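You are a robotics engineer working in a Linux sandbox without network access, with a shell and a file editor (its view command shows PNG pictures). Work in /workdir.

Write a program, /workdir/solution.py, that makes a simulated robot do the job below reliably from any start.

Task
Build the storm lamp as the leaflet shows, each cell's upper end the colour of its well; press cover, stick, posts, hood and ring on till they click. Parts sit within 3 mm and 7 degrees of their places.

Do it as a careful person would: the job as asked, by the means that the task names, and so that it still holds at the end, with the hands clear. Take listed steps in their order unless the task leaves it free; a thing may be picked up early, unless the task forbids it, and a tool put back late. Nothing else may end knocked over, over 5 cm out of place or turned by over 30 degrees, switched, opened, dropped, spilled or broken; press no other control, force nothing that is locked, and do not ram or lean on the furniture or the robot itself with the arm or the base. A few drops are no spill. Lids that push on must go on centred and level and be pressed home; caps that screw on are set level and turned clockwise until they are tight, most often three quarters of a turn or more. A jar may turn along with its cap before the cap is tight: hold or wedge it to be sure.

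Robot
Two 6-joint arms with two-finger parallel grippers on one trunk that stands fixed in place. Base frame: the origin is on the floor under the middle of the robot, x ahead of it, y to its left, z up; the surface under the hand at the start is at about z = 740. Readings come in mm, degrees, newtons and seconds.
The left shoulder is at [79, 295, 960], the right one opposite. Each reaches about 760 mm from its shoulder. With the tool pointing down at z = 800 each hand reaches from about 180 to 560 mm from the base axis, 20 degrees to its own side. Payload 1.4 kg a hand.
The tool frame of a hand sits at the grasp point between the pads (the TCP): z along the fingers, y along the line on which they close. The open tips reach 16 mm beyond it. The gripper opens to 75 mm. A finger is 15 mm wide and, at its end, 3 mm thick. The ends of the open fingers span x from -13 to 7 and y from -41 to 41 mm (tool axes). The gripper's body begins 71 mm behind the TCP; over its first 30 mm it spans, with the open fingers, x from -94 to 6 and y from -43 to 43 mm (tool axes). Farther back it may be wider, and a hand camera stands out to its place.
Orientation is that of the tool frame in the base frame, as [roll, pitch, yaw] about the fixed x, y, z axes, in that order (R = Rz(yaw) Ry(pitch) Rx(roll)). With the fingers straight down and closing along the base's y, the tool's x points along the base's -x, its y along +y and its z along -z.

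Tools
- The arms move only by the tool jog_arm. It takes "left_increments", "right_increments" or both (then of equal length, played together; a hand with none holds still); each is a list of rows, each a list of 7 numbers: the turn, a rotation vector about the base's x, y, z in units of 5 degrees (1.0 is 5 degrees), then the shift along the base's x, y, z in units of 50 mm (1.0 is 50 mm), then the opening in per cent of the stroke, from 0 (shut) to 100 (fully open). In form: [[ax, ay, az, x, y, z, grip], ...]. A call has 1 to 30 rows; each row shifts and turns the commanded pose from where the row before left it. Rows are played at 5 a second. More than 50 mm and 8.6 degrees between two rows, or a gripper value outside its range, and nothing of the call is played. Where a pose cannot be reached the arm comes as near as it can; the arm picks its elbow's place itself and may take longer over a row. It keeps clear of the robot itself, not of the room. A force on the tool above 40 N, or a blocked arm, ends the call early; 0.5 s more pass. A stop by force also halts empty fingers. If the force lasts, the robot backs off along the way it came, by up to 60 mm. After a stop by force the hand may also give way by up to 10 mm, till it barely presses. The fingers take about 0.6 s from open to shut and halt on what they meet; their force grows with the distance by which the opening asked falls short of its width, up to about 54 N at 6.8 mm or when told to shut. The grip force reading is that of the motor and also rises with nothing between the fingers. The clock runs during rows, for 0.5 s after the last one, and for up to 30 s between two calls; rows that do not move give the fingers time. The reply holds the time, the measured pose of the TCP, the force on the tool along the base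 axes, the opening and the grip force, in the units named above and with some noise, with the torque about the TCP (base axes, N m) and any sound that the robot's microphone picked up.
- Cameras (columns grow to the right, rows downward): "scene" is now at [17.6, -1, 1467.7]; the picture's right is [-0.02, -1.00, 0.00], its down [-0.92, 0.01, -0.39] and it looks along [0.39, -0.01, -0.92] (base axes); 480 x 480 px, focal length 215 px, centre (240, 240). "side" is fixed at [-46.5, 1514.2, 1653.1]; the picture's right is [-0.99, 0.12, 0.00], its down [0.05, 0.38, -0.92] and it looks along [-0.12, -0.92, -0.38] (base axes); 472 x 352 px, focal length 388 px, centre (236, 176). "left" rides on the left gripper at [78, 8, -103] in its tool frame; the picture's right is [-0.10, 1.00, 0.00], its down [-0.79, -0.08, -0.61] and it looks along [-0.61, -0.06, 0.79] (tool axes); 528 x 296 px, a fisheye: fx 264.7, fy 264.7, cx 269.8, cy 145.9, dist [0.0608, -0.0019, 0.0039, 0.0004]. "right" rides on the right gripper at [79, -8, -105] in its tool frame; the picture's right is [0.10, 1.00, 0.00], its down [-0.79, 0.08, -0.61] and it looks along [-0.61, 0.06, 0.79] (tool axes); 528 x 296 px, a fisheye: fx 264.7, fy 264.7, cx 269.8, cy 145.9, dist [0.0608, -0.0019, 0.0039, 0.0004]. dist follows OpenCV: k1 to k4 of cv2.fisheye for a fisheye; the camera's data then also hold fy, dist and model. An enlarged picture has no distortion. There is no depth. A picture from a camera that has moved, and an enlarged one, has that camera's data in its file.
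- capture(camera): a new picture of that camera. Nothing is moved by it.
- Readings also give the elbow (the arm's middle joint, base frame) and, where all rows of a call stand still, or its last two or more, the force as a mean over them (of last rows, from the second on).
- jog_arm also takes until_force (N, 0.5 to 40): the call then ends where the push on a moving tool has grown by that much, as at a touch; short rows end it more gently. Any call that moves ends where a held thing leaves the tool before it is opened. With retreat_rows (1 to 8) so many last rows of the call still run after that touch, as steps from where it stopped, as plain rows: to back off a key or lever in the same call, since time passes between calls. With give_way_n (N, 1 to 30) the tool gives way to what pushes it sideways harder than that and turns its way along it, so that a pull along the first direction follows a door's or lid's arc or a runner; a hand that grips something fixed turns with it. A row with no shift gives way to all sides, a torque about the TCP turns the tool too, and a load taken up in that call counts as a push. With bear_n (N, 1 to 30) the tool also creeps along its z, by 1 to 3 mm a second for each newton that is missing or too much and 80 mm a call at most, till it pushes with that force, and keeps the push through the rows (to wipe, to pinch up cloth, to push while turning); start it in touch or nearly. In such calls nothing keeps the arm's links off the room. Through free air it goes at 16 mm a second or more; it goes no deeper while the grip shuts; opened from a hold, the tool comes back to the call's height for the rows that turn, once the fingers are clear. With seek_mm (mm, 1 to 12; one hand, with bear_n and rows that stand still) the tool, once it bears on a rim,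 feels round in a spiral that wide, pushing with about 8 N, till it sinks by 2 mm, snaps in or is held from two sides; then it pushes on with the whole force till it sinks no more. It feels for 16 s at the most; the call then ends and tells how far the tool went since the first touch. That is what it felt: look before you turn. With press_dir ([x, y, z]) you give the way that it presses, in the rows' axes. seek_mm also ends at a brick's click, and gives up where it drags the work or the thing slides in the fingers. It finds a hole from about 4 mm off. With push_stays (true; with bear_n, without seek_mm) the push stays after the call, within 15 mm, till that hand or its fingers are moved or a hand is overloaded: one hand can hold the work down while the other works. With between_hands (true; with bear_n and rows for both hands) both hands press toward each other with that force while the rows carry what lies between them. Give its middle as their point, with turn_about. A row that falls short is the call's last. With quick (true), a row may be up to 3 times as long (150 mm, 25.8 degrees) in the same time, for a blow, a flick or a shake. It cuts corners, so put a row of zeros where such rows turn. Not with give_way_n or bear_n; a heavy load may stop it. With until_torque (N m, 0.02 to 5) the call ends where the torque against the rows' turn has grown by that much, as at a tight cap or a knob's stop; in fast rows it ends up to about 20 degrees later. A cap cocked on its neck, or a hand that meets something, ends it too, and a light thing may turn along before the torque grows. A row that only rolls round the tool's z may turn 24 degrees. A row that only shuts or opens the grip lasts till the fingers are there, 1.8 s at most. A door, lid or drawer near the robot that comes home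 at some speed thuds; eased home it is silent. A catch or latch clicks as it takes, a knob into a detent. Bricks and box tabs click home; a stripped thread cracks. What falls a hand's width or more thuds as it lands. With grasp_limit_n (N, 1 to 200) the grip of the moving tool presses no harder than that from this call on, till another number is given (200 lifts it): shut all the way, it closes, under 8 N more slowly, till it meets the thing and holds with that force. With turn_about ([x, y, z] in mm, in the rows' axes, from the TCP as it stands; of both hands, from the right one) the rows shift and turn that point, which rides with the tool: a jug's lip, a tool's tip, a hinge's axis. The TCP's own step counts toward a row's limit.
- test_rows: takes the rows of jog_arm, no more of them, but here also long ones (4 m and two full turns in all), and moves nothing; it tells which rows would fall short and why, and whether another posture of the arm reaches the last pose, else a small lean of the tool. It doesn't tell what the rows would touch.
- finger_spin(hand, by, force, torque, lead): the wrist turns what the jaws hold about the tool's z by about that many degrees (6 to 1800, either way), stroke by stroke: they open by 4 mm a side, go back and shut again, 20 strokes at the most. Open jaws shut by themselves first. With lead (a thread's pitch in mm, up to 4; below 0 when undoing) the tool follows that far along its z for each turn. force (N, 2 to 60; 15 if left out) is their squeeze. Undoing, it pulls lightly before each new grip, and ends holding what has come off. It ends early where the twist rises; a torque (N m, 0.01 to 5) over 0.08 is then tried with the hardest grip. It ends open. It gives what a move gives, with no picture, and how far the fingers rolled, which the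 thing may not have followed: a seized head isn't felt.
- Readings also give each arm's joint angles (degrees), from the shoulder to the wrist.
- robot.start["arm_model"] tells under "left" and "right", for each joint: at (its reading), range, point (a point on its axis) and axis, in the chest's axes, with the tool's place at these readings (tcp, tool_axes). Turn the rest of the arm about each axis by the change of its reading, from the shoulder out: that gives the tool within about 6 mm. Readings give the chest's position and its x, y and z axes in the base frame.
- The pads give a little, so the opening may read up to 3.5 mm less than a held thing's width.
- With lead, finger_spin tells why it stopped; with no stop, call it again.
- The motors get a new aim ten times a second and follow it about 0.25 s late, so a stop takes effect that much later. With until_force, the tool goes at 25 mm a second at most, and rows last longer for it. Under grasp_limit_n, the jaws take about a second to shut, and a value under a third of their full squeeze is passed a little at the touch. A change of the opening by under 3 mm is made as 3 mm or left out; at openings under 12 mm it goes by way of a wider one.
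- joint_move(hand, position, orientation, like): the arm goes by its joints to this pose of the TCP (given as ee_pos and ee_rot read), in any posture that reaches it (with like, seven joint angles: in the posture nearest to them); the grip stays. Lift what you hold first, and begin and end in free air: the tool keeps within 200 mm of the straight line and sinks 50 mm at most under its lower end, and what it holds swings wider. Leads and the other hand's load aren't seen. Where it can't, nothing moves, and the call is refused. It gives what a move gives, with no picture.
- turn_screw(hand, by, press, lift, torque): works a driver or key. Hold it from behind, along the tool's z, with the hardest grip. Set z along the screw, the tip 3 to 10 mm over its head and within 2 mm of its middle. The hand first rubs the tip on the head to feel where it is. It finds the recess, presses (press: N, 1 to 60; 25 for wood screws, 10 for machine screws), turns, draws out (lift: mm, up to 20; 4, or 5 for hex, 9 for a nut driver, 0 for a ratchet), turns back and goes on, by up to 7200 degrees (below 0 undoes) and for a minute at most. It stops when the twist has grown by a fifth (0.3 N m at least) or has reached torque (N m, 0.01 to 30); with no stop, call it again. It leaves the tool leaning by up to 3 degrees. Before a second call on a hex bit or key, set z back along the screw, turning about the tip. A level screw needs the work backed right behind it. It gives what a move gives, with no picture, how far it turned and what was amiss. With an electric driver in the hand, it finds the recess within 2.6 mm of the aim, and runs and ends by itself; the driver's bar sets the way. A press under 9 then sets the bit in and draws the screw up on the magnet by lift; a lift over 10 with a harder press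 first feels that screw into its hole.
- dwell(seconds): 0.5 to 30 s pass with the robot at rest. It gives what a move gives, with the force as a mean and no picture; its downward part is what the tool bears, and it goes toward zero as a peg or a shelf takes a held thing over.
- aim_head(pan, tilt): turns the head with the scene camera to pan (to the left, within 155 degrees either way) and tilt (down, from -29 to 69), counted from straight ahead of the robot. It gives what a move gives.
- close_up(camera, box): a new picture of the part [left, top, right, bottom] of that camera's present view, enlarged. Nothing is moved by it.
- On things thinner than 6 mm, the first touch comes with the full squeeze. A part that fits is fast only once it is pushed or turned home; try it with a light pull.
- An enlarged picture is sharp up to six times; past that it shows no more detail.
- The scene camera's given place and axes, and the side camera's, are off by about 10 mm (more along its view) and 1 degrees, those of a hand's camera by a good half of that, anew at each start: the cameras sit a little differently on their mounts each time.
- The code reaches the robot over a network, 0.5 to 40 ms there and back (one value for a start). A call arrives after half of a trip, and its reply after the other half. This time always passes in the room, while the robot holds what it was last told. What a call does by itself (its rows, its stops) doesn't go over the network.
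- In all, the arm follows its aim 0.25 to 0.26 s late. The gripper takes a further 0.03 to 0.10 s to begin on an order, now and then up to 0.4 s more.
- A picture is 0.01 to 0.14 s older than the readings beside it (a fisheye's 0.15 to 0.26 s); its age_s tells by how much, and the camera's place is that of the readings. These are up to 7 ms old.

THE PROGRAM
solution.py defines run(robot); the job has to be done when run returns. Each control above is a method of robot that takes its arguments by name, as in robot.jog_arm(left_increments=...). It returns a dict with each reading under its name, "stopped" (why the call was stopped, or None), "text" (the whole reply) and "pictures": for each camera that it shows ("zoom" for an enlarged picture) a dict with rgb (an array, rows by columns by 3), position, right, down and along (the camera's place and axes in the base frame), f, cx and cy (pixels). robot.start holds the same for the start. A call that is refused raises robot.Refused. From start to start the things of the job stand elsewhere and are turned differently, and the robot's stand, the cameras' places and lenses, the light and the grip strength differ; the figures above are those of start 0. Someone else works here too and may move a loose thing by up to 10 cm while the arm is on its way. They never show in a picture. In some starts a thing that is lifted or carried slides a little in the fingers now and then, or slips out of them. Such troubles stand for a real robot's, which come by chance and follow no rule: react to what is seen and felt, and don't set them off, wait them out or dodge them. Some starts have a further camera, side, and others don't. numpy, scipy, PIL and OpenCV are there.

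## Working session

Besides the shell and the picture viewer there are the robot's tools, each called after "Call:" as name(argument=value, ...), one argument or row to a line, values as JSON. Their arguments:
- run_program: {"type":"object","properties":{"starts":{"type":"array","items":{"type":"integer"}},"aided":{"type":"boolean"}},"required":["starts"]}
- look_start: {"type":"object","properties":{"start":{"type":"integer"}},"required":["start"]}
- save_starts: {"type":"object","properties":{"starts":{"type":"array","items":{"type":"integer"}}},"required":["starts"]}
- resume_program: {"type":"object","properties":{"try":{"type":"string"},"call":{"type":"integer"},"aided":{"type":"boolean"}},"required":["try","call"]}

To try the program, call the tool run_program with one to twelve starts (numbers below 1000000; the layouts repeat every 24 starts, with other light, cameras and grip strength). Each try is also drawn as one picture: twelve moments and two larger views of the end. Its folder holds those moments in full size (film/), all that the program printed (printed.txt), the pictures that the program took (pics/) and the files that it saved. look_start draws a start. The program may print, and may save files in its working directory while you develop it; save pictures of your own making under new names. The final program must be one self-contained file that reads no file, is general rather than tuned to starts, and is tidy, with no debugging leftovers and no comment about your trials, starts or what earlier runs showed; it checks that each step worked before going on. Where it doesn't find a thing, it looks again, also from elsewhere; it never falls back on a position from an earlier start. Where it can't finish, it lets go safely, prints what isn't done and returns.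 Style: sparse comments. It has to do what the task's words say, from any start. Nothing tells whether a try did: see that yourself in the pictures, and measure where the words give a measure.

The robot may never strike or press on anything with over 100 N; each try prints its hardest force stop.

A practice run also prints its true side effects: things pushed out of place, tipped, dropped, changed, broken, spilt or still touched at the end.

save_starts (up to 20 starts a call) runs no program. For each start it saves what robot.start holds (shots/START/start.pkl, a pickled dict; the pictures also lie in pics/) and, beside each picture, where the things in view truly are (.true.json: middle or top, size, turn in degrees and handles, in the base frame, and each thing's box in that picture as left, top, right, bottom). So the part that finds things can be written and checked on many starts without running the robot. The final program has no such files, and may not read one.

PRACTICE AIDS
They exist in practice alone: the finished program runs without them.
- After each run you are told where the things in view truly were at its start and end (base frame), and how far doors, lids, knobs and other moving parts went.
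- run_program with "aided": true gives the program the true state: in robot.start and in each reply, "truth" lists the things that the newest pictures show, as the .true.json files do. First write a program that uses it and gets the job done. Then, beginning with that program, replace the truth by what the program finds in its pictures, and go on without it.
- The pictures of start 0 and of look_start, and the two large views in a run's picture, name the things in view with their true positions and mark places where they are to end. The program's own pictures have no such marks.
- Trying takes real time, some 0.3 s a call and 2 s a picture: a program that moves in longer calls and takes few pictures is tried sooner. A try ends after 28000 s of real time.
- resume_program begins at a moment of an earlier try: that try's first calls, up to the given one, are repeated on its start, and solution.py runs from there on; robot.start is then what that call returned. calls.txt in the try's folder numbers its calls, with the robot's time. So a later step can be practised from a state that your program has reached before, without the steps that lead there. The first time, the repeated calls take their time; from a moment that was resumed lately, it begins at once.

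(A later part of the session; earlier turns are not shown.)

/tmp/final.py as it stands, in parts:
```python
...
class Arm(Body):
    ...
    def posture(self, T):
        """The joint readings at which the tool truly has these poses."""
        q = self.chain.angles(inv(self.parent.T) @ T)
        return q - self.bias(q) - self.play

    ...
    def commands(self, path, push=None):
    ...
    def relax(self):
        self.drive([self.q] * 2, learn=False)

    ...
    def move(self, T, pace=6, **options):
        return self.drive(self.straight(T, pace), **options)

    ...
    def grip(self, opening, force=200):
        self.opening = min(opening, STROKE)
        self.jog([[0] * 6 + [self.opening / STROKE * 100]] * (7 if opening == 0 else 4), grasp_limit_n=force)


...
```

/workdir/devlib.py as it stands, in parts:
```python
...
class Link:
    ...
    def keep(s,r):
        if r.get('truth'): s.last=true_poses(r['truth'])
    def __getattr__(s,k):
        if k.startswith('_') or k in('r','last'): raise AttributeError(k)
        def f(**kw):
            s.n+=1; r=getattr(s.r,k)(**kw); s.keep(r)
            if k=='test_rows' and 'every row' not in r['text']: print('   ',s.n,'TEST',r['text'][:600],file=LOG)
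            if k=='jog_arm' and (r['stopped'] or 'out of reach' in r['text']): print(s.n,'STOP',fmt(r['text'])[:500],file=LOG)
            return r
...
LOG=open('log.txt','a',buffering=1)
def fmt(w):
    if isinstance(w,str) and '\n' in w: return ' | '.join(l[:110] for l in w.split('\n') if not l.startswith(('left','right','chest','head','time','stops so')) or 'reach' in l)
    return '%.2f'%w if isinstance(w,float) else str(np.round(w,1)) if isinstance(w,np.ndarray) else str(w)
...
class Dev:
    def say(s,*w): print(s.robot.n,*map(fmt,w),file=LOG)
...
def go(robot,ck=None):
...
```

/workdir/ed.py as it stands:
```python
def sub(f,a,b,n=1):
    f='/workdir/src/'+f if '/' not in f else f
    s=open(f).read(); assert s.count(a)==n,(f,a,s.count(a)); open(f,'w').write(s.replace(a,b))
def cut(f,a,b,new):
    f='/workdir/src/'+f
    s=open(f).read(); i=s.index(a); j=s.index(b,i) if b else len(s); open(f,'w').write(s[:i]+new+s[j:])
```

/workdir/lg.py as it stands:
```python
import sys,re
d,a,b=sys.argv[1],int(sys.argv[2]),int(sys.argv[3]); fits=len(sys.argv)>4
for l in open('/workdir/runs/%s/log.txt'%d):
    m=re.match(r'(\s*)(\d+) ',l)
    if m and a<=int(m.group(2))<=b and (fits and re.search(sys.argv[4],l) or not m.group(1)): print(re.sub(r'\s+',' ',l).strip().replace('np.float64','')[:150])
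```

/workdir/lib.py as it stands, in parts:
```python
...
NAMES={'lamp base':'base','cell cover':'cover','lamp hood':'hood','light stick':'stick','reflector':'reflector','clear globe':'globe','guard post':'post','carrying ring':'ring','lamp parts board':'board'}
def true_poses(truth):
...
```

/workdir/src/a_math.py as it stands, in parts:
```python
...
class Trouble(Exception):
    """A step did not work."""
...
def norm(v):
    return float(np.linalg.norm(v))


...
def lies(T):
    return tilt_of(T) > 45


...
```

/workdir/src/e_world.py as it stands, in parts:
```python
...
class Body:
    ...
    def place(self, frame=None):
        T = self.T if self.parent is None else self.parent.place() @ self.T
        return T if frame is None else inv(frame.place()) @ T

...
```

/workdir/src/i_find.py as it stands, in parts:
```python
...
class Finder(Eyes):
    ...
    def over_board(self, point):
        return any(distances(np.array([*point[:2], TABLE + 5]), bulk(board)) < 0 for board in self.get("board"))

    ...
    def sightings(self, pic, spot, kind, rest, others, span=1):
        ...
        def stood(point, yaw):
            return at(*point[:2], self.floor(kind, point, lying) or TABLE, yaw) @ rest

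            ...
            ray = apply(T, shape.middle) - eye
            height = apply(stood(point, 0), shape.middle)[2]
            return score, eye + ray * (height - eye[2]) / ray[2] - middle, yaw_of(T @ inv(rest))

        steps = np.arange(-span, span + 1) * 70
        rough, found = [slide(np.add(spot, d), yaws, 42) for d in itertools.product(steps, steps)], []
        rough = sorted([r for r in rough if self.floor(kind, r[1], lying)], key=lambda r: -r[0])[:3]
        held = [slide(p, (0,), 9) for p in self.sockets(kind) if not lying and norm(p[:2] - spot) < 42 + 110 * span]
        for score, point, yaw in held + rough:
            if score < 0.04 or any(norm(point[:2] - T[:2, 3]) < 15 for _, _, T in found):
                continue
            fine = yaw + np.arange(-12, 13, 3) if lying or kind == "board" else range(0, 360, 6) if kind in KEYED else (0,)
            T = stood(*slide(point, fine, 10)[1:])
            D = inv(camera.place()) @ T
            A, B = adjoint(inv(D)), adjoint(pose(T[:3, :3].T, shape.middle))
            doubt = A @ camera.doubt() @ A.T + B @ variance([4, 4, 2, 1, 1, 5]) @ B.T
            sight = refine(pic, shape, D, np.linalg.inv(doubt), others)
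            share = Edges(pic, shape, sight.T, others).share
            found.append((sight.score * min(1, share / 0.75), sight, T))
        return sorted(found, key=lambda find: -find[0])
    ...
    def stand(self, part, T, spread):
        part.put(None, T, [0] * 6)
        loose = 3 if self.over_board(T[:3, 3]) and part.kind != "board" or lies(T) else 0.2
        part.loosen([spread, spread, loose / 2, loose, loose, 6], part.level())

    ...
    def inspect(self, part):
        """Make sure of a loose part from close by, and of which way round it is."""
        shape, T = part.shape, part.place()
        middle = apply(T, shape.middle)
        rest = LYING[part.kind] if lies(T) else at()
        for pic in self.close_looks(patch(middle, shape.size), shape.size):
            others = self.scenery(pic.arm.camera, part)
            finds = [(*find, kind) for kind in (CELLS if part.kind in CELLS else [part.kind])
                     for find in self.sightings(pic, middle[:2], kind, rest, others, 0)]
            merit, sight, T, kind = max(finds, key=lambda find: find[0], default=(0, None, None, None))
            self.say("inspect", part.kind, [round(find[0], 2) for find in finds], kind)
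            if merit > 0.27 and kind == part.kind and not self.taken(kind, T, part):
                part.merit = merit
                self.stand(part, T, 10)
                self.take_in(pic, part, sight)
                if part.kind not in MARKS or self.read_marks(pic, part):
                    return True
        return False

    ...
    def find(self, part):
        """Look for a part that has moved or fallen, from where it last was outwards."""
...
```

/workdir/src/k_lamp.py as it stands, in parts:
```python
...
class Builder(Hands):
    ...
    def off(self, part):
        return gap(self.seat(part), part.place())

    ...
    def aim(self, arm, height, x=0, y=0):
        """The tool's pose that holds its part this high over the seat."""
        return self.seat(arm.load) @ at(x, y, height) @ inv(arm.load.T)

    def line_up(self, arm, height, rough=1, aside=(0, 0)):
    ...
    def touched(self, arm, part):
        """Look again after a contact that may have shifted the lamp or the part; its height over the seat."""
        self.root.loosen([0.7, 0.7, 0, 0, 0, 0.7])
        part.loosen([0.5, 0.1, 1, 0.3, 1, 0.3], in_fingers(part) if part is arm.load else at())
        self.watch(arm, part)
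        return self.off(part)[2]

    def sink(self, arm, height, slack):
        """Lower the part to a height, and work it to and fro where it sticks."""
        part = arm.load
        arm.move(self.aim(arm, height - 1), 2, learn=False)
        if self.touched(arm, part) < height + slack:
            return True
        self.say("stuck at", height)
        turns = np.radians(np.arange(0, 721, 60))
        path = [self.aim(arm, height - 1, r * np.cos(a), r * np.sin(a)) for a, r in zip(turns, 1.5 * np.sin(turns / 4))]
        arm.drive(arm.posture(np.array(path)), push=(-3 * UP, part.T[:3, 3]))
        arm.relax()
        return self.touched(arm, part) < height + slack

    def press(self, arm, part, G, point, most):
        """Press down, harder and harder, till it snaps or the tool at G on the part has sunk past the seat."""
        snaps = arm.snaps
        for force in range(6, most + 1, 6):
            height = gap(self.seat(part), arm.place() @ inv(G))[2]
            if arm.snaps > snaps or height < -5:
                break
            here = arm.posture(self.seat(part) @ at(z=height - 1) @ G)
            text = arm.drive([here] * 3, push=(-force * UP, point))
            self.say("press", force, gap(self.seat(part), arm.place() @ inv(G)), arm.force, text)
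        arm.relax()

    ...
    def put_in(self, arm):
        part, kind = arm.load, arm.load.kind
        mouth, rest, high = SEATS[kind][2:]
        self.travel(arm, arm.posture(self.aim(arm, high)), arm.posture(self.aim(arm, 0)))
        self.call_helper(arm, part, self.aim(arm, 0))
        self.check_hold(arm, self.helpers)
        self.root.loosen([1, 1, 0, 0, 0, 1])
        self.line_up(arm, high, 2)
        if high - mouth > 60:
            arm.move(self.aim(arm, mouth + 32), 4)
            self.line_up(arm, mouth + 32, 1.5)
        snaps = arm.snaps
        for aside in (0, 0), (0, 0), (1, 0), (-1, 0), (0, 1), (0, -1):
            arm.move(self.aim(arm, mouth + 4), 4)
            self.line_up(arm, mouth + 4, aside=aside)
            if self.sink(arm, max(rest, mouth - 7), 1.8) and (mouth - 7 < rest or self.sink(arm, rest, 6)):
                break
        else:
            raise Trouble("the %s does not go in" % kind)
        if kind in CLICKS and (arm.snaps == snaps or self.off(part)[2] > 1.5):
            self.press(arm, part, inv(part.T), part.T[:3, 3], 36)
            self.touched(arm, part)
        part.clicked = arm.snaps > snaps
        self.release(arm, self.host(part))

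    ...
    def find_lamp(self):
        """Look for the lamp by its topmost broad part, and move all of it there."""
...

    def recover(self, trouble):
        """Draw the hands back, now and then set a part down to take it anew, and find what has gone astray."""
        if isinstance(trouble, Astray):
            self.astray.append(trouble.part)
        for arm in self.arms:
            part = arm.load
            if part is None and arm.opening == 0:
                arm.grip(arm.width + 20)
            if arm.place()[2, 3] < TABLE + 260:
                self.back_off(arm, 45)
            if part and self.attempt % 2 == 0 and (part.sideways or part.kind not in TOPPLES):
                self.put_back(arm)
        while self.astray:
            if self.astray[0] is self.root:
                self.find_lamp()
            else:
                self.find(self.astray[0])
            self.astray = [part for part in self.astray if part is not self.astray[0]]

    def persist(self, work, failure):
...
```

Call:
run_program(
  starts=[2],
  aided=true,
)

```text
start 2: the program ran to its end; ended at 312 s after 110 calls; force stops 0; side effects: none; picture: runs/030_start2/film.png
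truly, at the start (base frame, mm): lamp base middle [290.0, 1.0, 757.0], turned 1.0 degrees; lamp cell middle [222.0, 307.0, 765.0], turned -135.0 degrees; lamp cell middle [317.0, 296.0, 765.0], turned 71.0 degrees; lamp cell middle [223.0, 123.0, 770.0], turned 92.0 degrees; lamp cell middle [288.0, 125.0, 770.0], turned 92.0 degrees; reflector middle [224.0, -344.0, 753.0], turned 79.0 degrees; clear globe middle [416.0, -261.0, 784.0], turned -140.0 degrees; cell cover middle [230.0, -157.0, 770.0], turned -114.0 degrees; light stick middle [421.0, 209.0, 781.0], turned -88.0 degrees; guard post middle [356.0, 207.0, 798.0], turned -88.0 degrees; guard post middle [358.0, 127.0, 798.0], turned -88.0 degrees; lamp hood middle [371.0, -145.0, 756.0], turned 11.0 degrees; carrying ring middle [396.0, 43.0, 748.0], turned -86.0 degrees; lamp parts board middle [322.0, 166.0, 749.0], turned -88.0 degrees; storm lamp leaflet middle [574.0, 2.0, 873.0], turned -90.0 degrees; cross divider middle [314.0, 485.0, 782.0], turned -90.0 degrees
truly, at the end (base frame, mm): lamp base middle [290.0, 1.0, 757.0], turned 1.0 degrees; lamp cell middle [222.0, 307.0, 765.0], turned -135.0 degrees; lamp cell middle [317.0, 296.0, 765.0], turned 71.0 degrees; lamp cell middle [223.0, 123.0, 770.0], turned 92.0 degrees; lamp cell middle [288.0, 125.0, 770.0], turned 92.0 degrees; reflector middle [224.0, -344.0, 753.0], turned 79.0 degrees; clear globe middle [416.0, -261.0, 784.0], turned -140.0 degrees; cell cover middle [230.0, -157.0, 770.0], turned -114.0 degrees; light stick middle [421.0, 209.0, 781.0], turned -88.0 degrees; guard post middle [356.0, 207.0, 798.0], turned -88.0 degrees; guard post middle [358.0, 127.0, 798.0], turned -88.0 degrees; lamp hood middle [371.0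, -145.0, 756.0], turned 11.0 degrees; carrying ring middle [396.0, 43.0, 748.0], turned -86.0 degrees; lamp parts board middle [322.0, 166.0, 749.0], turned -88.0 degrees; storm lamp leaflet middle [574.0, 2.0, 873.0], turned -90.0 degrees; cross divider middle [314.0, 485.0, 782.0], turned -90.0 degrees
base [307.1  122.35 962.35  -0.6    0.65  -0.75]
every row is in reach
.004 want 18.0 1.7999999999999998 got [ 1.7  18.05 -4.85  0.48  0.85  1.85]
  back [ -0.5  -18.05   7.9   -0.84  -1.44  -1.8 ]
.0004 want 6.000000000000001 0.6000000000000001 got [ 0.4   1.5  -1.7   0.25  0.4   0.1 ]
  back [-2.05 -8.45  1.2  -0.15 -0.24 -0.7 ]
.014 want 63.0 6.3 got [ 1.35 63.1  -5.25  0.64  1.13  6.3 ]
  back [ -1.9  -61.4    3.35  -0.54  -0.88  -6.35]
shift [-0.3  -0.9  -5.45  0.66  1.09 -0.  ]
turn [ 1.8  -0.9   1.1  -0.45 -0.09  0.01]
both [-0.1  -0.55 -2.05  0.15  0.25  0.05]
grip [ 0.45 -0.95  1.9  -0.01 -0.35  0.05]
other [-0.4   0.8  -0.4   0.    0.   -0.15]
```

```bash
cd /workdir && cat > q2.py <<'E'
from ed import *
sub('i_find.py','''        for score, point, yaw in held + rough:
            if score < 0.04 or any(norm(point[:2] - T[:2, 3]) < 15 for _, _, T in found):
                continue
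''','''        flipped = [(score, point, yaw + 180) for score, point, yaw in rough if lying]
        for score, point, yaw in held + rough + flipped:
            if score < 0.04 or any(norm(point[:2] - T[:2, 3]) < 15 and T[:3, 2] @ stood(point, yaw)[:3, 2] > 0.8 for _, _, T in found):
                continue
''')
sub('i_find.py','''(CELLS if part.kind in CELLS else [part.kind])''','''(CELLS if part.kind in CELLS and not lies(rest) else [part.kind])''')
cut('k_lamp.py','    def sink(','    def press(','''    def sink(self, arm, height, slack, aside=(0, 0)):
        """Lower the part to a height, and work it to and fro where it sticks."""
        part = arm.load
        arm.move(self.aim(arm, height - 1, *aside), 2, learn=False)
        if self.touched(arm, part) < height + slack:
            return True
        self.say("stuck at", height)
        turns = np.radians(np.arange(0, 721, 60))
        path = [self.aim(arm, height - 1, r * np.cos(a), r * np.sin(a)) for a, r in zip(turns, 1.5 * np.sin(turns / 4))]
        arm.drive(arm.posture(np.array(path)), push=(-3 * UP, part.T[:3, 3]))
        arm.relax()
        return self.touched(arm, part) < height + slack

''')
cut('k_lamp.py','''        snaps = arm.snaps
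        for aside in''','''        else:
            raise Trouble("the %s does not go in"''','''        snaps, aside = arm.snaps, np.zeros(2)
        for attempt in range(6):
            arm.move(self.aim(arm, mouth + 4, *aside), 4)
            self.line_up(arm, mouth + 4, aside=aside)
            if self.sink(arm, max(rest, mouth - 7), 1.8, aside) and (mouth - 7 < rest or self.sink(arm, rest, 6)):
                break
            aside = np.clip(0.7 * (aside - self.off(part)[:2]), -3, 3) + self.random.normal(0, 0.2 * attempt, 2)
''')
sub('k_lamp.py','''    def recover(self, trouble):''','''    def find_board(self):
        """Look for the board, and move what stands in it along."""
        board, = self.get("board")
        inside = [(part, part.place(board)) for part in self.parts
                  if part is not board and part.parent is None and self.over_board(part.T[:3, 3])]
        self.find(board)
        for part, T in inside:
            self.stand(part, board.place() @ T, 3)

    def recover(self, trouble):''')
sub('k_lamp.py','''            if self.astray[0] is self.root:
                self.find_lamp()
            else:
                self.find(self.astray[0])
            self.astray = [part for part in self.astray if part is not self.astray[0]]
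''','''            part = self.astray[0]
            if part is self.root:
                self.find_lamp()
            else:
                if part.T[2, 3] < TABLE + 18 and self.over_board(part.T[:3, 3]):
                    self.find_board()
                self.find(part)
            self.astray = [one for one in self.astray if one is not part]
''')
sub('./devlib.py','''            if k=='jog_arm' and (r['stopped'] or 'out of reach' in r['text']): print''','''            if k=='jog_arm' and fmt(r['text']) not in('','heard: snap') and not (r['stopped'] or 'out of reach' in r['text']): print('   ',s.n,'TEXT',fmt(r['text'])[:300],file=LOG)
            if k=='jog_arm' and (r['stopped'] or 'out of reach' in r['text']): print''')
open('devlib.py','a').write('''
def record():
    drive=Arm.drive; F=open('moves.pkl','ab')
    def d(s,path,push=None,learn=True):
        q0,L=s.q.copy(),s.learnt.copy(); c,way=s.commands(path,push); t=drive(s,path,push,learn)
        pickle.dump(dict(n=s.robot.n,side=s.side,q0=q0,path=np.array(path),cmd=c,way=way,q=s.q.copy(),learnt=L,push=push,learn=learn,load=s.load and s.load.kind,force=s.force,command=s.command,read=s.read_pose),F); F.flush()
        return t
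    Arm.drive=d
def inject(kinds,seed=0):
    drive=Arm.drive; rng=np.random.default_rng(seed); kinds=list(kinds)
    def d(s,path,push=None,learn=True):
        if s.load is not None and s.load.kind in kinds and not push and len(path)>7 and np.abs(path[-1]-s.q).max()>12:
            kinds.remove(s.load.kind); k=max(2,int(len(path)*rng.uniform(.15,.75))); drive(s,path[:k],None,False)
            print(s.robot.n,'INJECT drop',s.load.kind,s.load.place()[:3,3].round(),file=LOG); s.grip(s.span+12); s.grip(0)
        return drive(s,path,push,learn)
    Arm.drive=d
''')
E
python q2.py; cat > solution.py <<'E'
import sys; sys.path.insert(0,'/workdir')
from devlib import *
def run(robot):
    h=int(abs(robot.start['left_ee_pos'][0]*10+robot.start['right_ee_pos'][1]*10))
    record(); inject([['cover','post','ring'],['reflector','hood','red cell'],['stick','globe','hood']][h%3],h); print('set',h%3)
    go(robot)
E
python - <<'E'
import pickle
for s in range(24):
    r=pickle.load(open('shots/%d/start.pkl'%s,'rb')); print(s,int(abs(r['left_ee_pos'][0]*10+r['right_ee_pos'][1]*10))%3,end=' | ')
E
OMP_NUM_THREADS=1 python t4.py 3 11
```

```text
0 2 | 1 0 | 2 2 | 3 0 | 4 2 | 5 0 | 6 0 | 7 0 | 8 0 | 9 1 | 10 2 | 11 1 | 12 0 | 13 1 | 14 0 | 15 1 | 16 1 | 17 0 | 18 1 | 19 0 | 20 0 | 21 2 | 22 0 | 23 2 | 3 [ 277. -161.] |rin 3l21 |pas 4r20 10s
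11 [359. -52.] |RELAY inf>1 |rin 1l10 |pas 3r20 24s
```

```bash
cd /workdir && python - <<'E'
from ed import *
sub('k_lamp.py','if part.T[2, 3] < TABLE + 18 and self.over_board(part.T[:3, 3]):','if part.place()[2, 3] < TABLE + 18 and self.over_board(part.place()[:3, 3]):')
sub('./devlib.py',"""        if r.get('truth'): s.last=true_poses(r['truth'])""","""        if r.get('truth'):
            for t in (r['truth']['things'] if isinstance(r['truth'],dict) else r['truth']):
                if t['name'] in NAMES and 8<t['tilt'] and t['centre'][2]<800 and not (t['name']=='carrying ring' and t['centre'][2]<750):
                    key=(t['name'],round(t['tilt']/10),round(t['centre'][0]/20),round(t['centre'][1]/20))
                    if key not in s.truth: s.truth[key]=1; print(s.n,'TRUTH',t['name'],t['centre'],t['tilt'],file=LOG)""")
E
```

```text
(no output)
```

Call:
run_program(
  starts=[3,6,9,15,10,21],
  aided=true,
)

```text
start 3: the program ran to its end; ended at 1471 s after 882 calls; force stops 0; side effects: none; picture: runs/031_start3/film.png
truly, at the start (base frame, mm): lamp base middle [276.0, -161.0, 757.0], turned -75.0 degrees; lamp cell middle [331.0, 100.0, 770.0], turned -12.0 degrees; lamp cell middle [398.0, 214.0, 765.0], turned -144.0 degrees; lamp cell middle [265.0, 20.0, 770.0], turned 90.0 degrees; lamp cell middle [330.0, 20.0, 770.0], turned 90.0 degrees; reflector middle [441.0, -73.0, 753.0], turned 115.0 degrees; clear globe middle [430.0, -352.0, 784.0], turned -114.0 degrees; cell cover middle [292.0, -368.0, 770.0], turned -61.0 degrees; light stick middle [465.0, 100.0, 781.0], turned -90.0 degrees; guard post middle [400.0, 100.0, 798.0], turned -90.0 degrees; guard post middle [400.0, 20.0, 798.0], turned -90.0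 degrees; lamp hood middle [423.0, -205.0, 756.0], turned -110.0 degrees; carrying ring middle [246.0, 188.0, 748.0], turned -36.0 degrees; lamp parts board middle [365.0, 60.0, 749.0], turned -90.0 degrees; cross divider middle [312.0, 385.0, 782.0], turned -90.0 degrees; cross divider middle [364.0, 385.0, 782.0], turned -90.0 degrees
truly, at the end (base frame, mm): lamp base middle [276.0, -161.0, 757.0], turned -75.0 degrees; lamp cell middle [299.0, -173.0, 771.0], turned -101.0 degrees; lamp cell middle [254.0, -148.0, 771.0], turned 171.0 degrees; lamp cell middle [289.0, -138.0, 771.0], turned 57.0 degrees; lamp cell middle [263.0, -184.0, 771.0], turned 75.0 degrees; reflector middle [441.0, -73.0, 753.0], turned 115.0 degrees; clear globe middle [448.0, -357.0, 784.0], turned -112.0 degrees; cell cover middle [354.0, -334.0, 786.0], turned 170.0 degrees; light stick middle [465.0, 100.0, 781.0], turned -90.0 degrees; guard post middle [400.0, 100.0, 798.0], turned -90.0 degrees; guard post middle [400.0, 20.0, 798.0], turned -90.0 degrees; lamp hood middle [423.0, -205.0, 756.0], turned -110.0 degrees; carrying ring middle [246.0, 188.0, 748.0], turned -36.0 degrees; cross divider middle [364.0, 385.0, 782.0], turned -90.0 degrees; short mould wall middle [420.0, 385.0, 771.0], turned -90.0 degrees; cross divider middle [312.0, 385.0, 782.0], turned -90.0 degrees
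set 0
FAILED 875 the cover is not home: the cover is lost
troubles: ['295 TROUBLE the cover is not where it should be', '377 TROUBLE the cover is lost', '463 TROUBLE the cover is lost', '549 TROUBLE the cover is lost', '626 TROUBLE the cover is lost', '709 TROUBLE the cover is lost']

start 6: the program ran to its end; ended at 1593 s after 914 calls; force stops 0; side effects: none; picture: runs/031_start6/film.png
truly, at the start (base frame, mm): lamp base middle [389.0, -110.0, 757.0], turned -90.0 degrees; lamp cell middle [304.0, -52.0, 765.0], turned -26.0 degrees; lamp cell middle [469.0, -38.0, 765.0], turned 81.0 degrees; lamp cell middle [265.0, 20.0, 770.0], turned 90.0 degrees; lamp cell middle [330.0, 20.0, 770.0], turned 90.0 degrees; reflector middle [411.0, -377.0, 753.0], turned -168.0 degrees; clear globe middle [406.0, -469.0, 784.0], turned -4.0 degrees; cell cover middle [273.0, -260.0, 770.0], turned -115.0 degrees; light stick middle [465.0, 100.0, 781.0], turned -90.0 degrees; guard post middle [400.0, 100.0, 798.0], turned -90.0 degrees; guard post middle [400.0, 20.0, 798.0], turned -90.0 degrees; lamp hood middle [424.0, -264.0, 756.0], turned 19.0 degrees; carrying ring middle [325.0, 188.0, 748.0], turned -144.0 degrees; cross divider middle [260.0, 385.0, 782.0], turned -90.0 degrees; cross divider middle [312.0, 385.0, 782.0], turned -90.0 degrees; cross divider middle [364.0, 385.0, 782.0], turned -90.0 degrees
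truly, at the end (base frame, mm): lamp base middle [390.0, -110.0, 757.0], turned -90.0 degrees; lamp cell middle [373.0, -92.0, 771.0], turned -41.0 degrees; lamp cell middle [410.0, -129.0, 771.0], turned 10.0 degrees; lamp cell middle [409.0, -91.0, 771.0], turned 60.0 degrees; lamp cell middle [372.0, -129.0, 771.0], turned 63.0 degrees; reflector middle [411.0, -377.0, 753.0], turned -168.0 degrees; clear globe middle [406.0, -469.0, 784.0], turned -4.0 degrees; cell cover middle [329.0, -294.0, 770.0], turned -46.0 degrees; light stick middle [465.0, 100.0, 781.0], turned -90.0 degrees; guard post middle [400.0, 100.0, 798.0], turned -90.0 degrees; guard post middle [400.0, 20.0, 798.0], turned -90.0 degrees; lamp hood middle [426.0, -264.0, 756.0], turned 18.0 degrees; carrying ring middle [325.0, 188.0, 748.0], turned -144.0 degrees; cross divider middle [364.0, 385.0, 782.0], turned -90.0 degrees; cross divider middle [312.0, 385.0, 782.0], turned -90.0 degrees; short mould wall middle [420.0, 385.0, 771.0], turned -90.0 degrees
set 0
FAILED 908 the cover is not home: the cover is lost
troubles: ['319 TROUBLE the cover is not where it should be', '404 TROUBLE the cover is lost', '490 TROUBLE the cover is lost', '569 TROUBLE the cover is lost', '655 TROUBLE the cover is lost', '737 TROUBLE the cover is lost']

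start 9: the program ran to its end; ended at 357 s after 206 calls; force stops 0; side effects: none; picture: runs/031_start9/film.png
truly, at the start (base frame, mm): lamp base middle [310.0, -8.0, 757.0], turned -96.0 degrees; lamp cell middle [333.0, 270.0, 765.0], turned -30.0 degrees; lamp cell middle [408.0, 319.0, 765.0], turned 157.0 degrees; lamp cell middle [184.0, 115.0, 770.0], turned 91.0 degrees; lamp cell middle [249.0, 116.0, 770.0], turned 91.0 degrees; reflector middle [416.0, -347.0, 753.0], turned 59.0 degrees; clear globe middle [420.0, -250.0, 784.0], turned -90.0 degrees; cell cover middle [295.0, -316.0, 770.0], turned 129.0 degrees; light stick middle [382.0, 199.0, 781.0], turned -89.0 degrees; guard post middle [318.0, 197.0, 798.0], turned -89.0 degrees; guard post middle [319.0, 117.0, 798.0], turned -89.0 degrees; lamp hood middle [369.0, -144.0, 756.0], turned -33.0 degrees; carrying ring middle [405.0, 41.0, 748.0], turned 29.0 degrees; lamp parts board middle [283.0, 157.0, 749.0], turned -89.0 degrees; storm lamp leaflet middle [574.0, 2.0, 873.0], turned -90.0 degrees; cross divider middle [314.0, 485.0, 782.0], turned -90.0 degrees
truly, at the end (base frame, mm): lamp base middle [310.0, -8.0, 757.0], turned -96.0 degrees; lamp cell middle [333.0, 270.0, 765.0], turned -30.0 degrees; lamp cell middle [408.0, 319.0, 765.0], turned 157.0 degrees; lamp cell middle [184.0, 115.0, 770.0], turned 91.0 degrees; lamp cell middle [332.0, 9.0, 771.0], turned 85.0 degrees; reflector middle [416.0, -347.0, 753.0], turned 59.0 degrees; clear globe middle [420.0, -250.0, 784.0], turned -90.0 degrees; cell cover middle [295.0, -316.0, 770.0], turned 129.0 degrees; light stick middle [382.0, 198.0, 781.0], turned -89.0 degrees; guard post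 middle [317.0, 197.0, 798.0], turned -89.0 degrees; guard post middle [319.0, 117.0, 798.0], turned -89.0 degrees; lamp hood middle [369.0, -144.0, 756.0], turned -33.0 degrees; carrying ring middle [405.0, 41.0, 748.0], turned 29.0 degrees; short mould wall middle [370.0, 485.0, 771.0], turned -90.0 degrees; cross divider middle [314.0, 485.0, 782.0], turned -90.0 degrees; short mould wall middle [428.0, 485.0, 771.0], turned -90.0 degrees
set 1
FAILED 201 the black cell is not home: no clear way for the left arm
troubles: ['149 TROUBLE the left arm was stopped', '160 TROUBLE no clear way for the left arm', '169 TROUBLE the left arm was stopped', '174 TROUBLE no clear way for the left arm', '177 TROUBLE the left arm was stopped', '186 TROUBLE the left arm was stopped']

start 15: the program ran to its end; ended at 1602 s after 1078 calls; force stops 0; side effects: none; picture: runs/031_start15/film.png
truly, at the start (base frame, mm): lamp base middle [367.0, -66.0, 757.0], turned -84.0 degrees; lamp cell middle [293.0, 208.0, 765.0], turned 39.0 degrees; lamp cell middle [240.0, -62.0, 765.0], turned -141.0 degrees; lamp cell middle [238.0, 57.0, 770.0], turned 90.0 degrees; lamp cell middle [303.0, 58.0, 770.0], turned 90.0 degrees; reflector middle [475.0, -265.0, 753.0], turned -107.0 degrees; clear globe middle [372.0, -359.0, 784.0], turned -45.0 degrees; cell cover middle [260.0, -396.0, 770.0], turned -166.0 degrees; light stick middle [438.0, 138.0, 781.0], turned -90.0 degrees; guard post middle [373.0, 138.0, 798.0], turned -90.0 degrees; guard post middle [373.0, 58.0, 798.0], turned -90.0 degrees; lamp hood middle [344.0, -206.0, 756.0], turned 57.0 degrees; carrying ring middle [469.0, -100.0, 748.0], turned -114.0 degrees; lamp parts board middle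 [338.0, 98.0, 749.0], turned -90.0 degrees; storm lamp leaflet middle [624.0, -48.0, 873.0], turned -90.0 degrees; cross divider middle [260.0, 435.0, 782.0], turned -90.0 degrees
truly, at the end (base frame, mm): 
set 1
FAILED 1072 the reflector is not home: the reflector is lost
troubles: ['216 TROUBLE the red cell is not where it should be', '486 TROUBLE the reflector is not where it should be', '574 TROUBLE the reflector is lost', '658 TROUBLE the reflector is lost', '741 TROUBLE the reflector is lost', '827 TROUBLE the reflector is lost']

start 10: the program ran to its end; ended at 2105 s after 1243 calls; force stops 0; side effects: none; picture: runs/031_start10/film.png
truly, at the start (base frame, mm): lamp base middle [421.0, -94.0, 757.0], turned -74.0 degrees; lamp cell middle [303.0, 153.0, 765.0], turned -131.0 degrees; lamp cell middle [232.0, 213.0, 765.0], turned -97.0 degrees; lamp cell middle [265.0, 20.0, 770.0], turned 90.0 degrees; lamp cell middle [330.0, 20.0, 770.0], turned 90.0 degrees; reflector middle [446.0, -378.0, 753.0], turned -117.0 degrees; clear globe middle [270.0, -454.0, 784.0], turned 98.0 degrees; cell cover middle [263.0, -264.0, 770.0], turned 23.0 degrees; light stick middle [465.0, 100.0, 781.0], turned -90.0 degrees; guard post middle [400.0, 100.0, 798.0], turned -90.0 degrees; guard post middle [400.0, 20.0, 798.0], turned -90.0 degrees; lamp hood middle [455.0, -229.0, 756.0], turned -179.0 degrees; carrying ring middle [468.0, 189.0, 748.0], turned -32.0 degrees; lamp parts board middle [365.0, 60.0, 749.0], turned -90.0 degrees; cross divider middle [312.0, 385.0, 782.0], turned -90.0 degrees; cross divider middle [260.0, 385.0, 782.0], turned -90.0 degrees
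truly, at the end (base frame, mm): lamp base middle [409.0, -87.0, 757.0], turned -76.0 degrees; lamp cell middle [387.0, -74.0, 771.0], turned 152.0 degrees; lamp cell middle [432.0, -101.0, 771.0], turned 141.0 degrees; lamp cell middle [396.0, -110.0, 771.0], turned 46.0 degrees; lamp cell middle [423.0, -65.0, 771.0], turned 59.0 degrees; reflector middle [446.0, -378.0, 753.0], turned -117.0 degrees; clear globe middle [270.0, -454.0, 784.0], turned 98.0 degrees; cell cover middle [409.0, -87.0, 796.0], turned -76.0 degrees; light stick middle [461.0, 72.0, 793.0], turned -86.0 degrees; guard post middle [395.0, 95.0, 798.0], turned -91.0 degrees; guard post middle [400.0, 20.0, 798.0], turned -90.0 degrees; lamp hood middle [455.0, -229.0, 756.0], turned -179.0 degrees; carrying ring middle [417.0, 109.0, 766.0], turned 73.0 degrees; cross divider middle [364.0, 385.0, 782.0], turned -90.0 degrees; short mould wall middle [420.0, 385.0, 771.0], turned -90.0 degrees; cross divider middle [312.0, 385.0, 782.0], turned -90.0 degrees
set 2
FAILED 1237 the stick is not home: the stick is lost
troubles: ['146 TROUBLE the left arm was stopped', '203 TROUBLE the black cell is not where it should be', '513 TROUBLE the stick is not where it should be', '606 TROUBLE the stick is lost', '701 TROUBLE the stick is lost', '805 TROUBLE the stick is lost']

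start 21: the program ran to its end; ended at 1462 s after 883 calls; force stops 0; side effects: none; picture: runs/031_start21/film.png
truly, at the start (base frame, mm): lamp base middle [320.0, -6.0, 757.0], turned 104.0 degrees; lamp cell middle [342.0, 336.0, 765.0], turned 107.0 degrees; lamp cell middle [257.0, 304.0, 765.0], turned 172.0 degrees; lamp cell middle [215.0, 120.0, 770.0], turned 90.0 degrees; lamp cell middle [280.0, 120.0, 770.0], turned 90.0 degrees; reflector middle [351.0, -352.0, 753.0], turned 164.0 degrees; clear globe middle [403.0, -270.0, 784.0], turned 175.0 degrees; cell cover middle [235.0, -151.0, 770.0], turned -121.0 degrees; light stick middle [415.0, 200.0, 781.0], turned -90.0 degrees; guard post middle [350.0, 200.0, 798.0], turned -90.0 degrees; guard post middle [350.0, 120.0, 798.0], turned -90.0 degrees; lamp hood middle [395.0, -149.0, 756.0], turned -38.0 degrees; carrying ring middle [375.0, 267.0, 748.0], turned -116.0 degrees; lamp parts board middle [315.0, 160.0, 749.0], turned -90.0 degrees; storm lamp leaflet middle [574.0, 2.0, 873.0], turned -90.0 degrees; cross divider middle [314.0, 485.0, 782.0], turned -90.0 degrees
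truly, at the end (base frame, mm): lamp base middle [320.0, -6.0, 757.0], turned 104.0 degrees; lamp cell middle [342.0, 336.0, 765.0], turned 107.0 degrees; lamp cell middle [257.0, 304.0, 765.0], turned 172.0 degrees; lamp cell middle [215.0, 120.0, 770.0], turned 90.0 degrees; lamp cell middle [303.0, 26.0, 799.0], turned 83.0 degrees; reflector middle [351.0, -352.0, 753.0], turned 164.0 degrees; clear globe middle [403.0, -270.0, 784.0], turned 175.0 degrees; cell cover middle [235.0, -151.0, 770.0], turned -121.0 degrees; light stick middle [415.0, 200.0, 781.0], turned -90.0 degrees; guard post middle [350.0, 200.0, 798.0], turned -90.0 degrees; guard post middle [350.0, 120.0, 798.0], turned -90.0 degrees; lamp hood middle [395.0, -149.0, 756.0], turned -38.0 degrees; carrying ring middle [375.0, 267.0, 748.0], turned -116.0 degrees; skimming bowl leaflet middle [576.0, -435.0, 873.0], turned 90.0 degrees; short mould wall middle [370.0, 485.0, 771.0], turned -90.0 degrees; short mould wall middle [428.0, 485.0, 771.0], turned -90.0 degrees
set 2
FAILED 877 the black cell is not home: the black cell is lost
troubles: ['181 TROUBLE the black cell is not where it should be', '278 TROUBLE the black cell is lost', '380 TROUBLE the black cell is lost', '478 TROUBLE the black cell is lost', '589 TROUBLE the black cell is lost', '679 TROUBLE the black cell is lost']
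```

```bash
cd /workdir; for s in 3 6 9 15 10 21; do echo "== $s"; grep -E "INJECT|TRUTH|STOP|TEXT" runs/031_start$s/log.txt | grep -v "TRUTH lamp cell.*180" | cut -c1-230 | head -12; done
```

```text
== 3
293 INJECT drop cover [ 279. -174.  875.]
294 TRUTH cell cover [356.0, -334.0, 786.0] 92
== 6
317 INJECT drop cover [ 380. -133.  846.]
318 TRUTH cell cover [332.0, -302.0, 772.0] 165
319 TRUTH cell cover [329.0, -294.0, 770.0] 180
== 9
149 STOP stopped in row 11 (left hand): the arm was blocked (arm near the robot's body); the commanded pose is now the 
169 STOP left hand out of reach, approached as far as the arm can: row 2 (row 2: the arm would meet the robot's body; s
177 STOP left hand out of reach, approached as far as the arm can: row 18 (row 18: the arm would meet the robot's body;
186 STOP left hand out of reach, approached as far as the arm can: row 1 (row 1: the arm would meet the robot's body; s
187 STOP left hand out of reach, approached as far as the arm can: row 17 (row 17: the arm would meet the robot's body;
190 STOP left hand out of reach, approached as far as the arm can: row 18 (row 18: the arm would meet the robot's body;
== 15
100 TRUTH carrying ring [466.0, -102.0, 781.0] 101
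103 TRUTH carrying ring [444.0, -166.0, 783.0] 101
214 INJECT drop red cell [300. 206. 818.]
484 INJECT drop reflector [ 479. -221.  832.]
== 10
137 TRUTH carrying ring [466.0, 185.0, 784.0] 100
140 TRUTH carrying ring [267.0, -98.0, 782.0] 101
145 TRUTH carrying ring [262.0, -89.0, 769.0] 102
146 STOP left hand out of reach, approached as far as the arm can: row 1 (row 1: the arm would meet the robot's body; s
203 STOP stopped in row 9 (right hand): the held thing left the tool; the commanded pose is now the measured one
341 TRUTH carrying ring [417.0, 109.0, 766.0] 101
    341 TEXT heard: thud
506 TRUTH guard post [395.0, 95.0, 798.0] 9
511 INJECT drop stick [461.  76. 831.]
== 21
181 STOP stopped in row 9 (right hand): the held thing left the tool; the commanded pose is now the measured one
```

```bash
cd /workdir && python lg.py 031_start21 85 190 | cut -c1-120; python lg.py 031_start9 130 201 | grep -v STOP | cut -c1-120
```

```text
87 view 84 1.30
90 view 67 1.36
94 view 51 1.39
99 view 75 1.46
104 view 55 1.55
107 view 50 1.53
111 view 79 1.63
114 view 62 1.43
117 view 23 1.51
120 view 53 1.71
124 view 47 1.18
129 survey [('hood', (0.43)), ('globe', (0.52)), ('reflector', (0.37)), ('base', (0.5)), ('board', (0.54)), ('cover', (0
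129 view 30 1.62
132 inspect black cell [(0.19), (0.3)] black cell
138 view 50 1.33
141 view 48 1.18
144 view 29 1.51
147 view 61 1.32
154 view 69 1.46
157 view 62 1.23
160 survey [('hood', (0.43)), ('globe', (0.52)), ('reflector', (0.37)), ('base', (0.5)), ('board', (0.54)), ('cover', (0
160 view 46 1.45
163 inspect black cell [(0.23), (0.34)] black cell
163 ===== s0 t=93
163 plan black cell 0.04 right 10.31
177 width 24.20
181 STOP stopped in row 9 (right hand): the held thing left the tool; the commanded pose is now the measured one
181 TROUBLE the black cell is not where it should be
183 view 99 1.17
186 find black cell ((308.7057824477173), (-30.349609326070716)) 0.23
187 find black cell ((550.0), (-280.0)) 0.23
189 view 110 1.30
130 off [ 0.8 1.2 31.7 -0.2 -0.3 0.7] [ 2.7 1.3 -0.5]
138 off [ 0.6 -0. 19.3 0. 0.1 -0.3] [ 0.4 1.3 -1.1]
141 off [ 0.5 0. -0.5 -0.2 0.3 -0.1] [-0.1 0.5 0.6]
145 off [ 0.5 0.3 -0.2 -0.3 0.1 -0.1] [ 0.5 -0.2 0. ]
145 left at [ 0.5 0.3 -0.2 -0.3 0.1 -0.1] False
145 ===== s1 t=91
145 plan black cell 2.58 left 20.06
149 TROUBLE the left arm was stopped
150 plan black cell 3.22 left 20.06
160 TROUBLE no clear way for the left arm
161 plan black cell 4.29 left 19.85
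169 TROUBLE the left arm was stopped
170 plan black cell 3.60 left 20.25
174 TROUBLE no clear way for the left arm
175 plan black cell 4.38 left 20.25
177 TROUBLE the left arm was stopped
178 plan black cell 5.27 left 20.25
186 TROUBLE the left arm was stopped
188 plan black cell 3.73 left 20.36
190 TROUBLE the left arm was stopped
191 plan black cell 5.34 left 20.36
201 TROUBLE no clear way for the left arm
```

```bash
cd /workdir && grep -h -A1 "TEST" runs/031_start9/log.txt | cut -c1-420 | head -8; grep -c TEST runs/029*/log.txt runs/031*/log.txt | tr '\n' ' '; export OMP_NUM_THREADS=1; cat > q1.py <<'E'
from devlib import *
def moves(d):
    o=[]; f=open(d+'/moves.pkl','rb')
    while True:
        try: o.append(pickle.load(f))
        except EOFError: return o
if __name__=='__main__':
  import matplotlib
E
python q1.py; cat plot.py
```

```text
    151 TEST left hand would fall short: row 3, 4 (row 3: the arm would meet the robot's body; short by 10.0 mm and 1.0 degrees; no clear posture reaches the last pose from here)
    152 TEST left hand would fall short: row 7, 8 (row 7: the arm would meet the robot's body; short by 11.0 mm and 1.0 degrees; no clear posture reaches the last pose from here)
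    153 TEST left hand would fall short: row 10, 11 (row 10: the arm would meet the robot's body; short by 11.0 mm and 0.0 degrees; no clear posture reaches the last pose from here)
    154 TEST left hand would fall short: row 2, 3, 4, 5 (row 2: the arm would meet the robot's body; short by 5.0 mm and 1.0 degrees; no clear posture reaches the last pose from here)
    157 TEST left hand would fall short: row 3, 4 (row 3: the arm would meet the robot's body; short by 10.0 mm and 1.0 degrees; no clear posture reaches the last pose from here)
    158 TEST left hand would fall short: row 7, 8 (row 7: the arm would meet the robot's body; short by 11.0 mm and 1.0 degrees; no clear posture reaches the last pose from here)
    159 TEST left hand would fall short: row 10, 11 (row 10: the arm would meet the robot's body; short by 11.0 mm and 0.0 degrees; no clear posture reaches the last pose from here)
    160 TEST left hand would fall short: row 15 (row 15: the arm would meet the robot's body; short by 5.0 mm and 1.0 degrees; no clear posture reaches the last pose from here)
runs/029_start13/log.txt:0 runs/029_start14/log.txt:0 runs/029_start17/log.txt:0 runs/029_start2/log.txt:0 runs/029_start20/log.txt:0 runs/029_start23/log.txt:0 runs/031_start10/log.txt:0 runs/031_start15/log.txt:0 runs/031_start21/log.txt:0 runs/031_start3/log.txt:0 runs/031_start6/log.txt:0 runs/031_start9/log.txt:18 import numpy as np,cv2
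def plot(panels,name='pics/a.png',cols=3,W=440,H=330):
    ims=[]
    for title,series in panels:
        im=np.full((H,W,3),255,np.uint8)
        X=np.concatenate([np.ravel(s[0]) for s in series]);Y=np.concatenate([np.ravel(s[1]) for s in series])
        x0,x1,y0,y1=X.min(),X.max()+1e-9,Y.min(),Y.max()+1e-9
        f=lambda x,y:(int(40+(x-x0)/(x1-x0)*(W-50)),int(H-22-(y-y0)/(y1-y0)*(H-45)))
        for a,b,ax in((x0,x1,0),(y0,y1,1)):
            st=10**np.floor(np.log10((b-a)/2.5)); st*=[1,2,5][min(2,int((b-a)/st/9))]
            for t in np.arange(np.ceil(a/st),b/st+1e-6)*st:
                p,q=(f(t,y0),f(t,y1)) if ax==0 else (f(x0,t),f(x1,t))
                cv2.line(im,p,q,(120,)*3 if abs(t)<1e-9 else (225,)*3); cv2.putText(im,'%g'%round(t,4),(p[0]-10,H-6) if ax==0 else (2,p[1]+4),0,.35,(0,0,0))
        for k,s in enumerate(series):
            c=[(200,0,0),(0,0,220),(0,150,0),(0,140,255),(160,0,160),(0,0,0)][k%6]
            P=[f(x,y) for x,y in zip(s[0],s[1])]
            for p in P: cv2.circle(im,p,2,c,-1)
            if len(s)>2: cv2.polylines(im,[np.array(P)],False,c)
        cv2.putText(im,title,(45,14),0,.45,(0,0,0)); ims.append(im)
    while len(ims)%cols: ims.append(ims[0]*0+255)
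    cv2.imwrite('/workdir/'+name,np.vstack([np.hstack(ims[i:i+cols]) for i in range(0,len(ims),cols)]))Traceback (most recent call last):
  File "/workdir/q1.py", line 8, in <module>
    import matplotlib
ModuleNotFoundError: No module named 'matplotlib'
```

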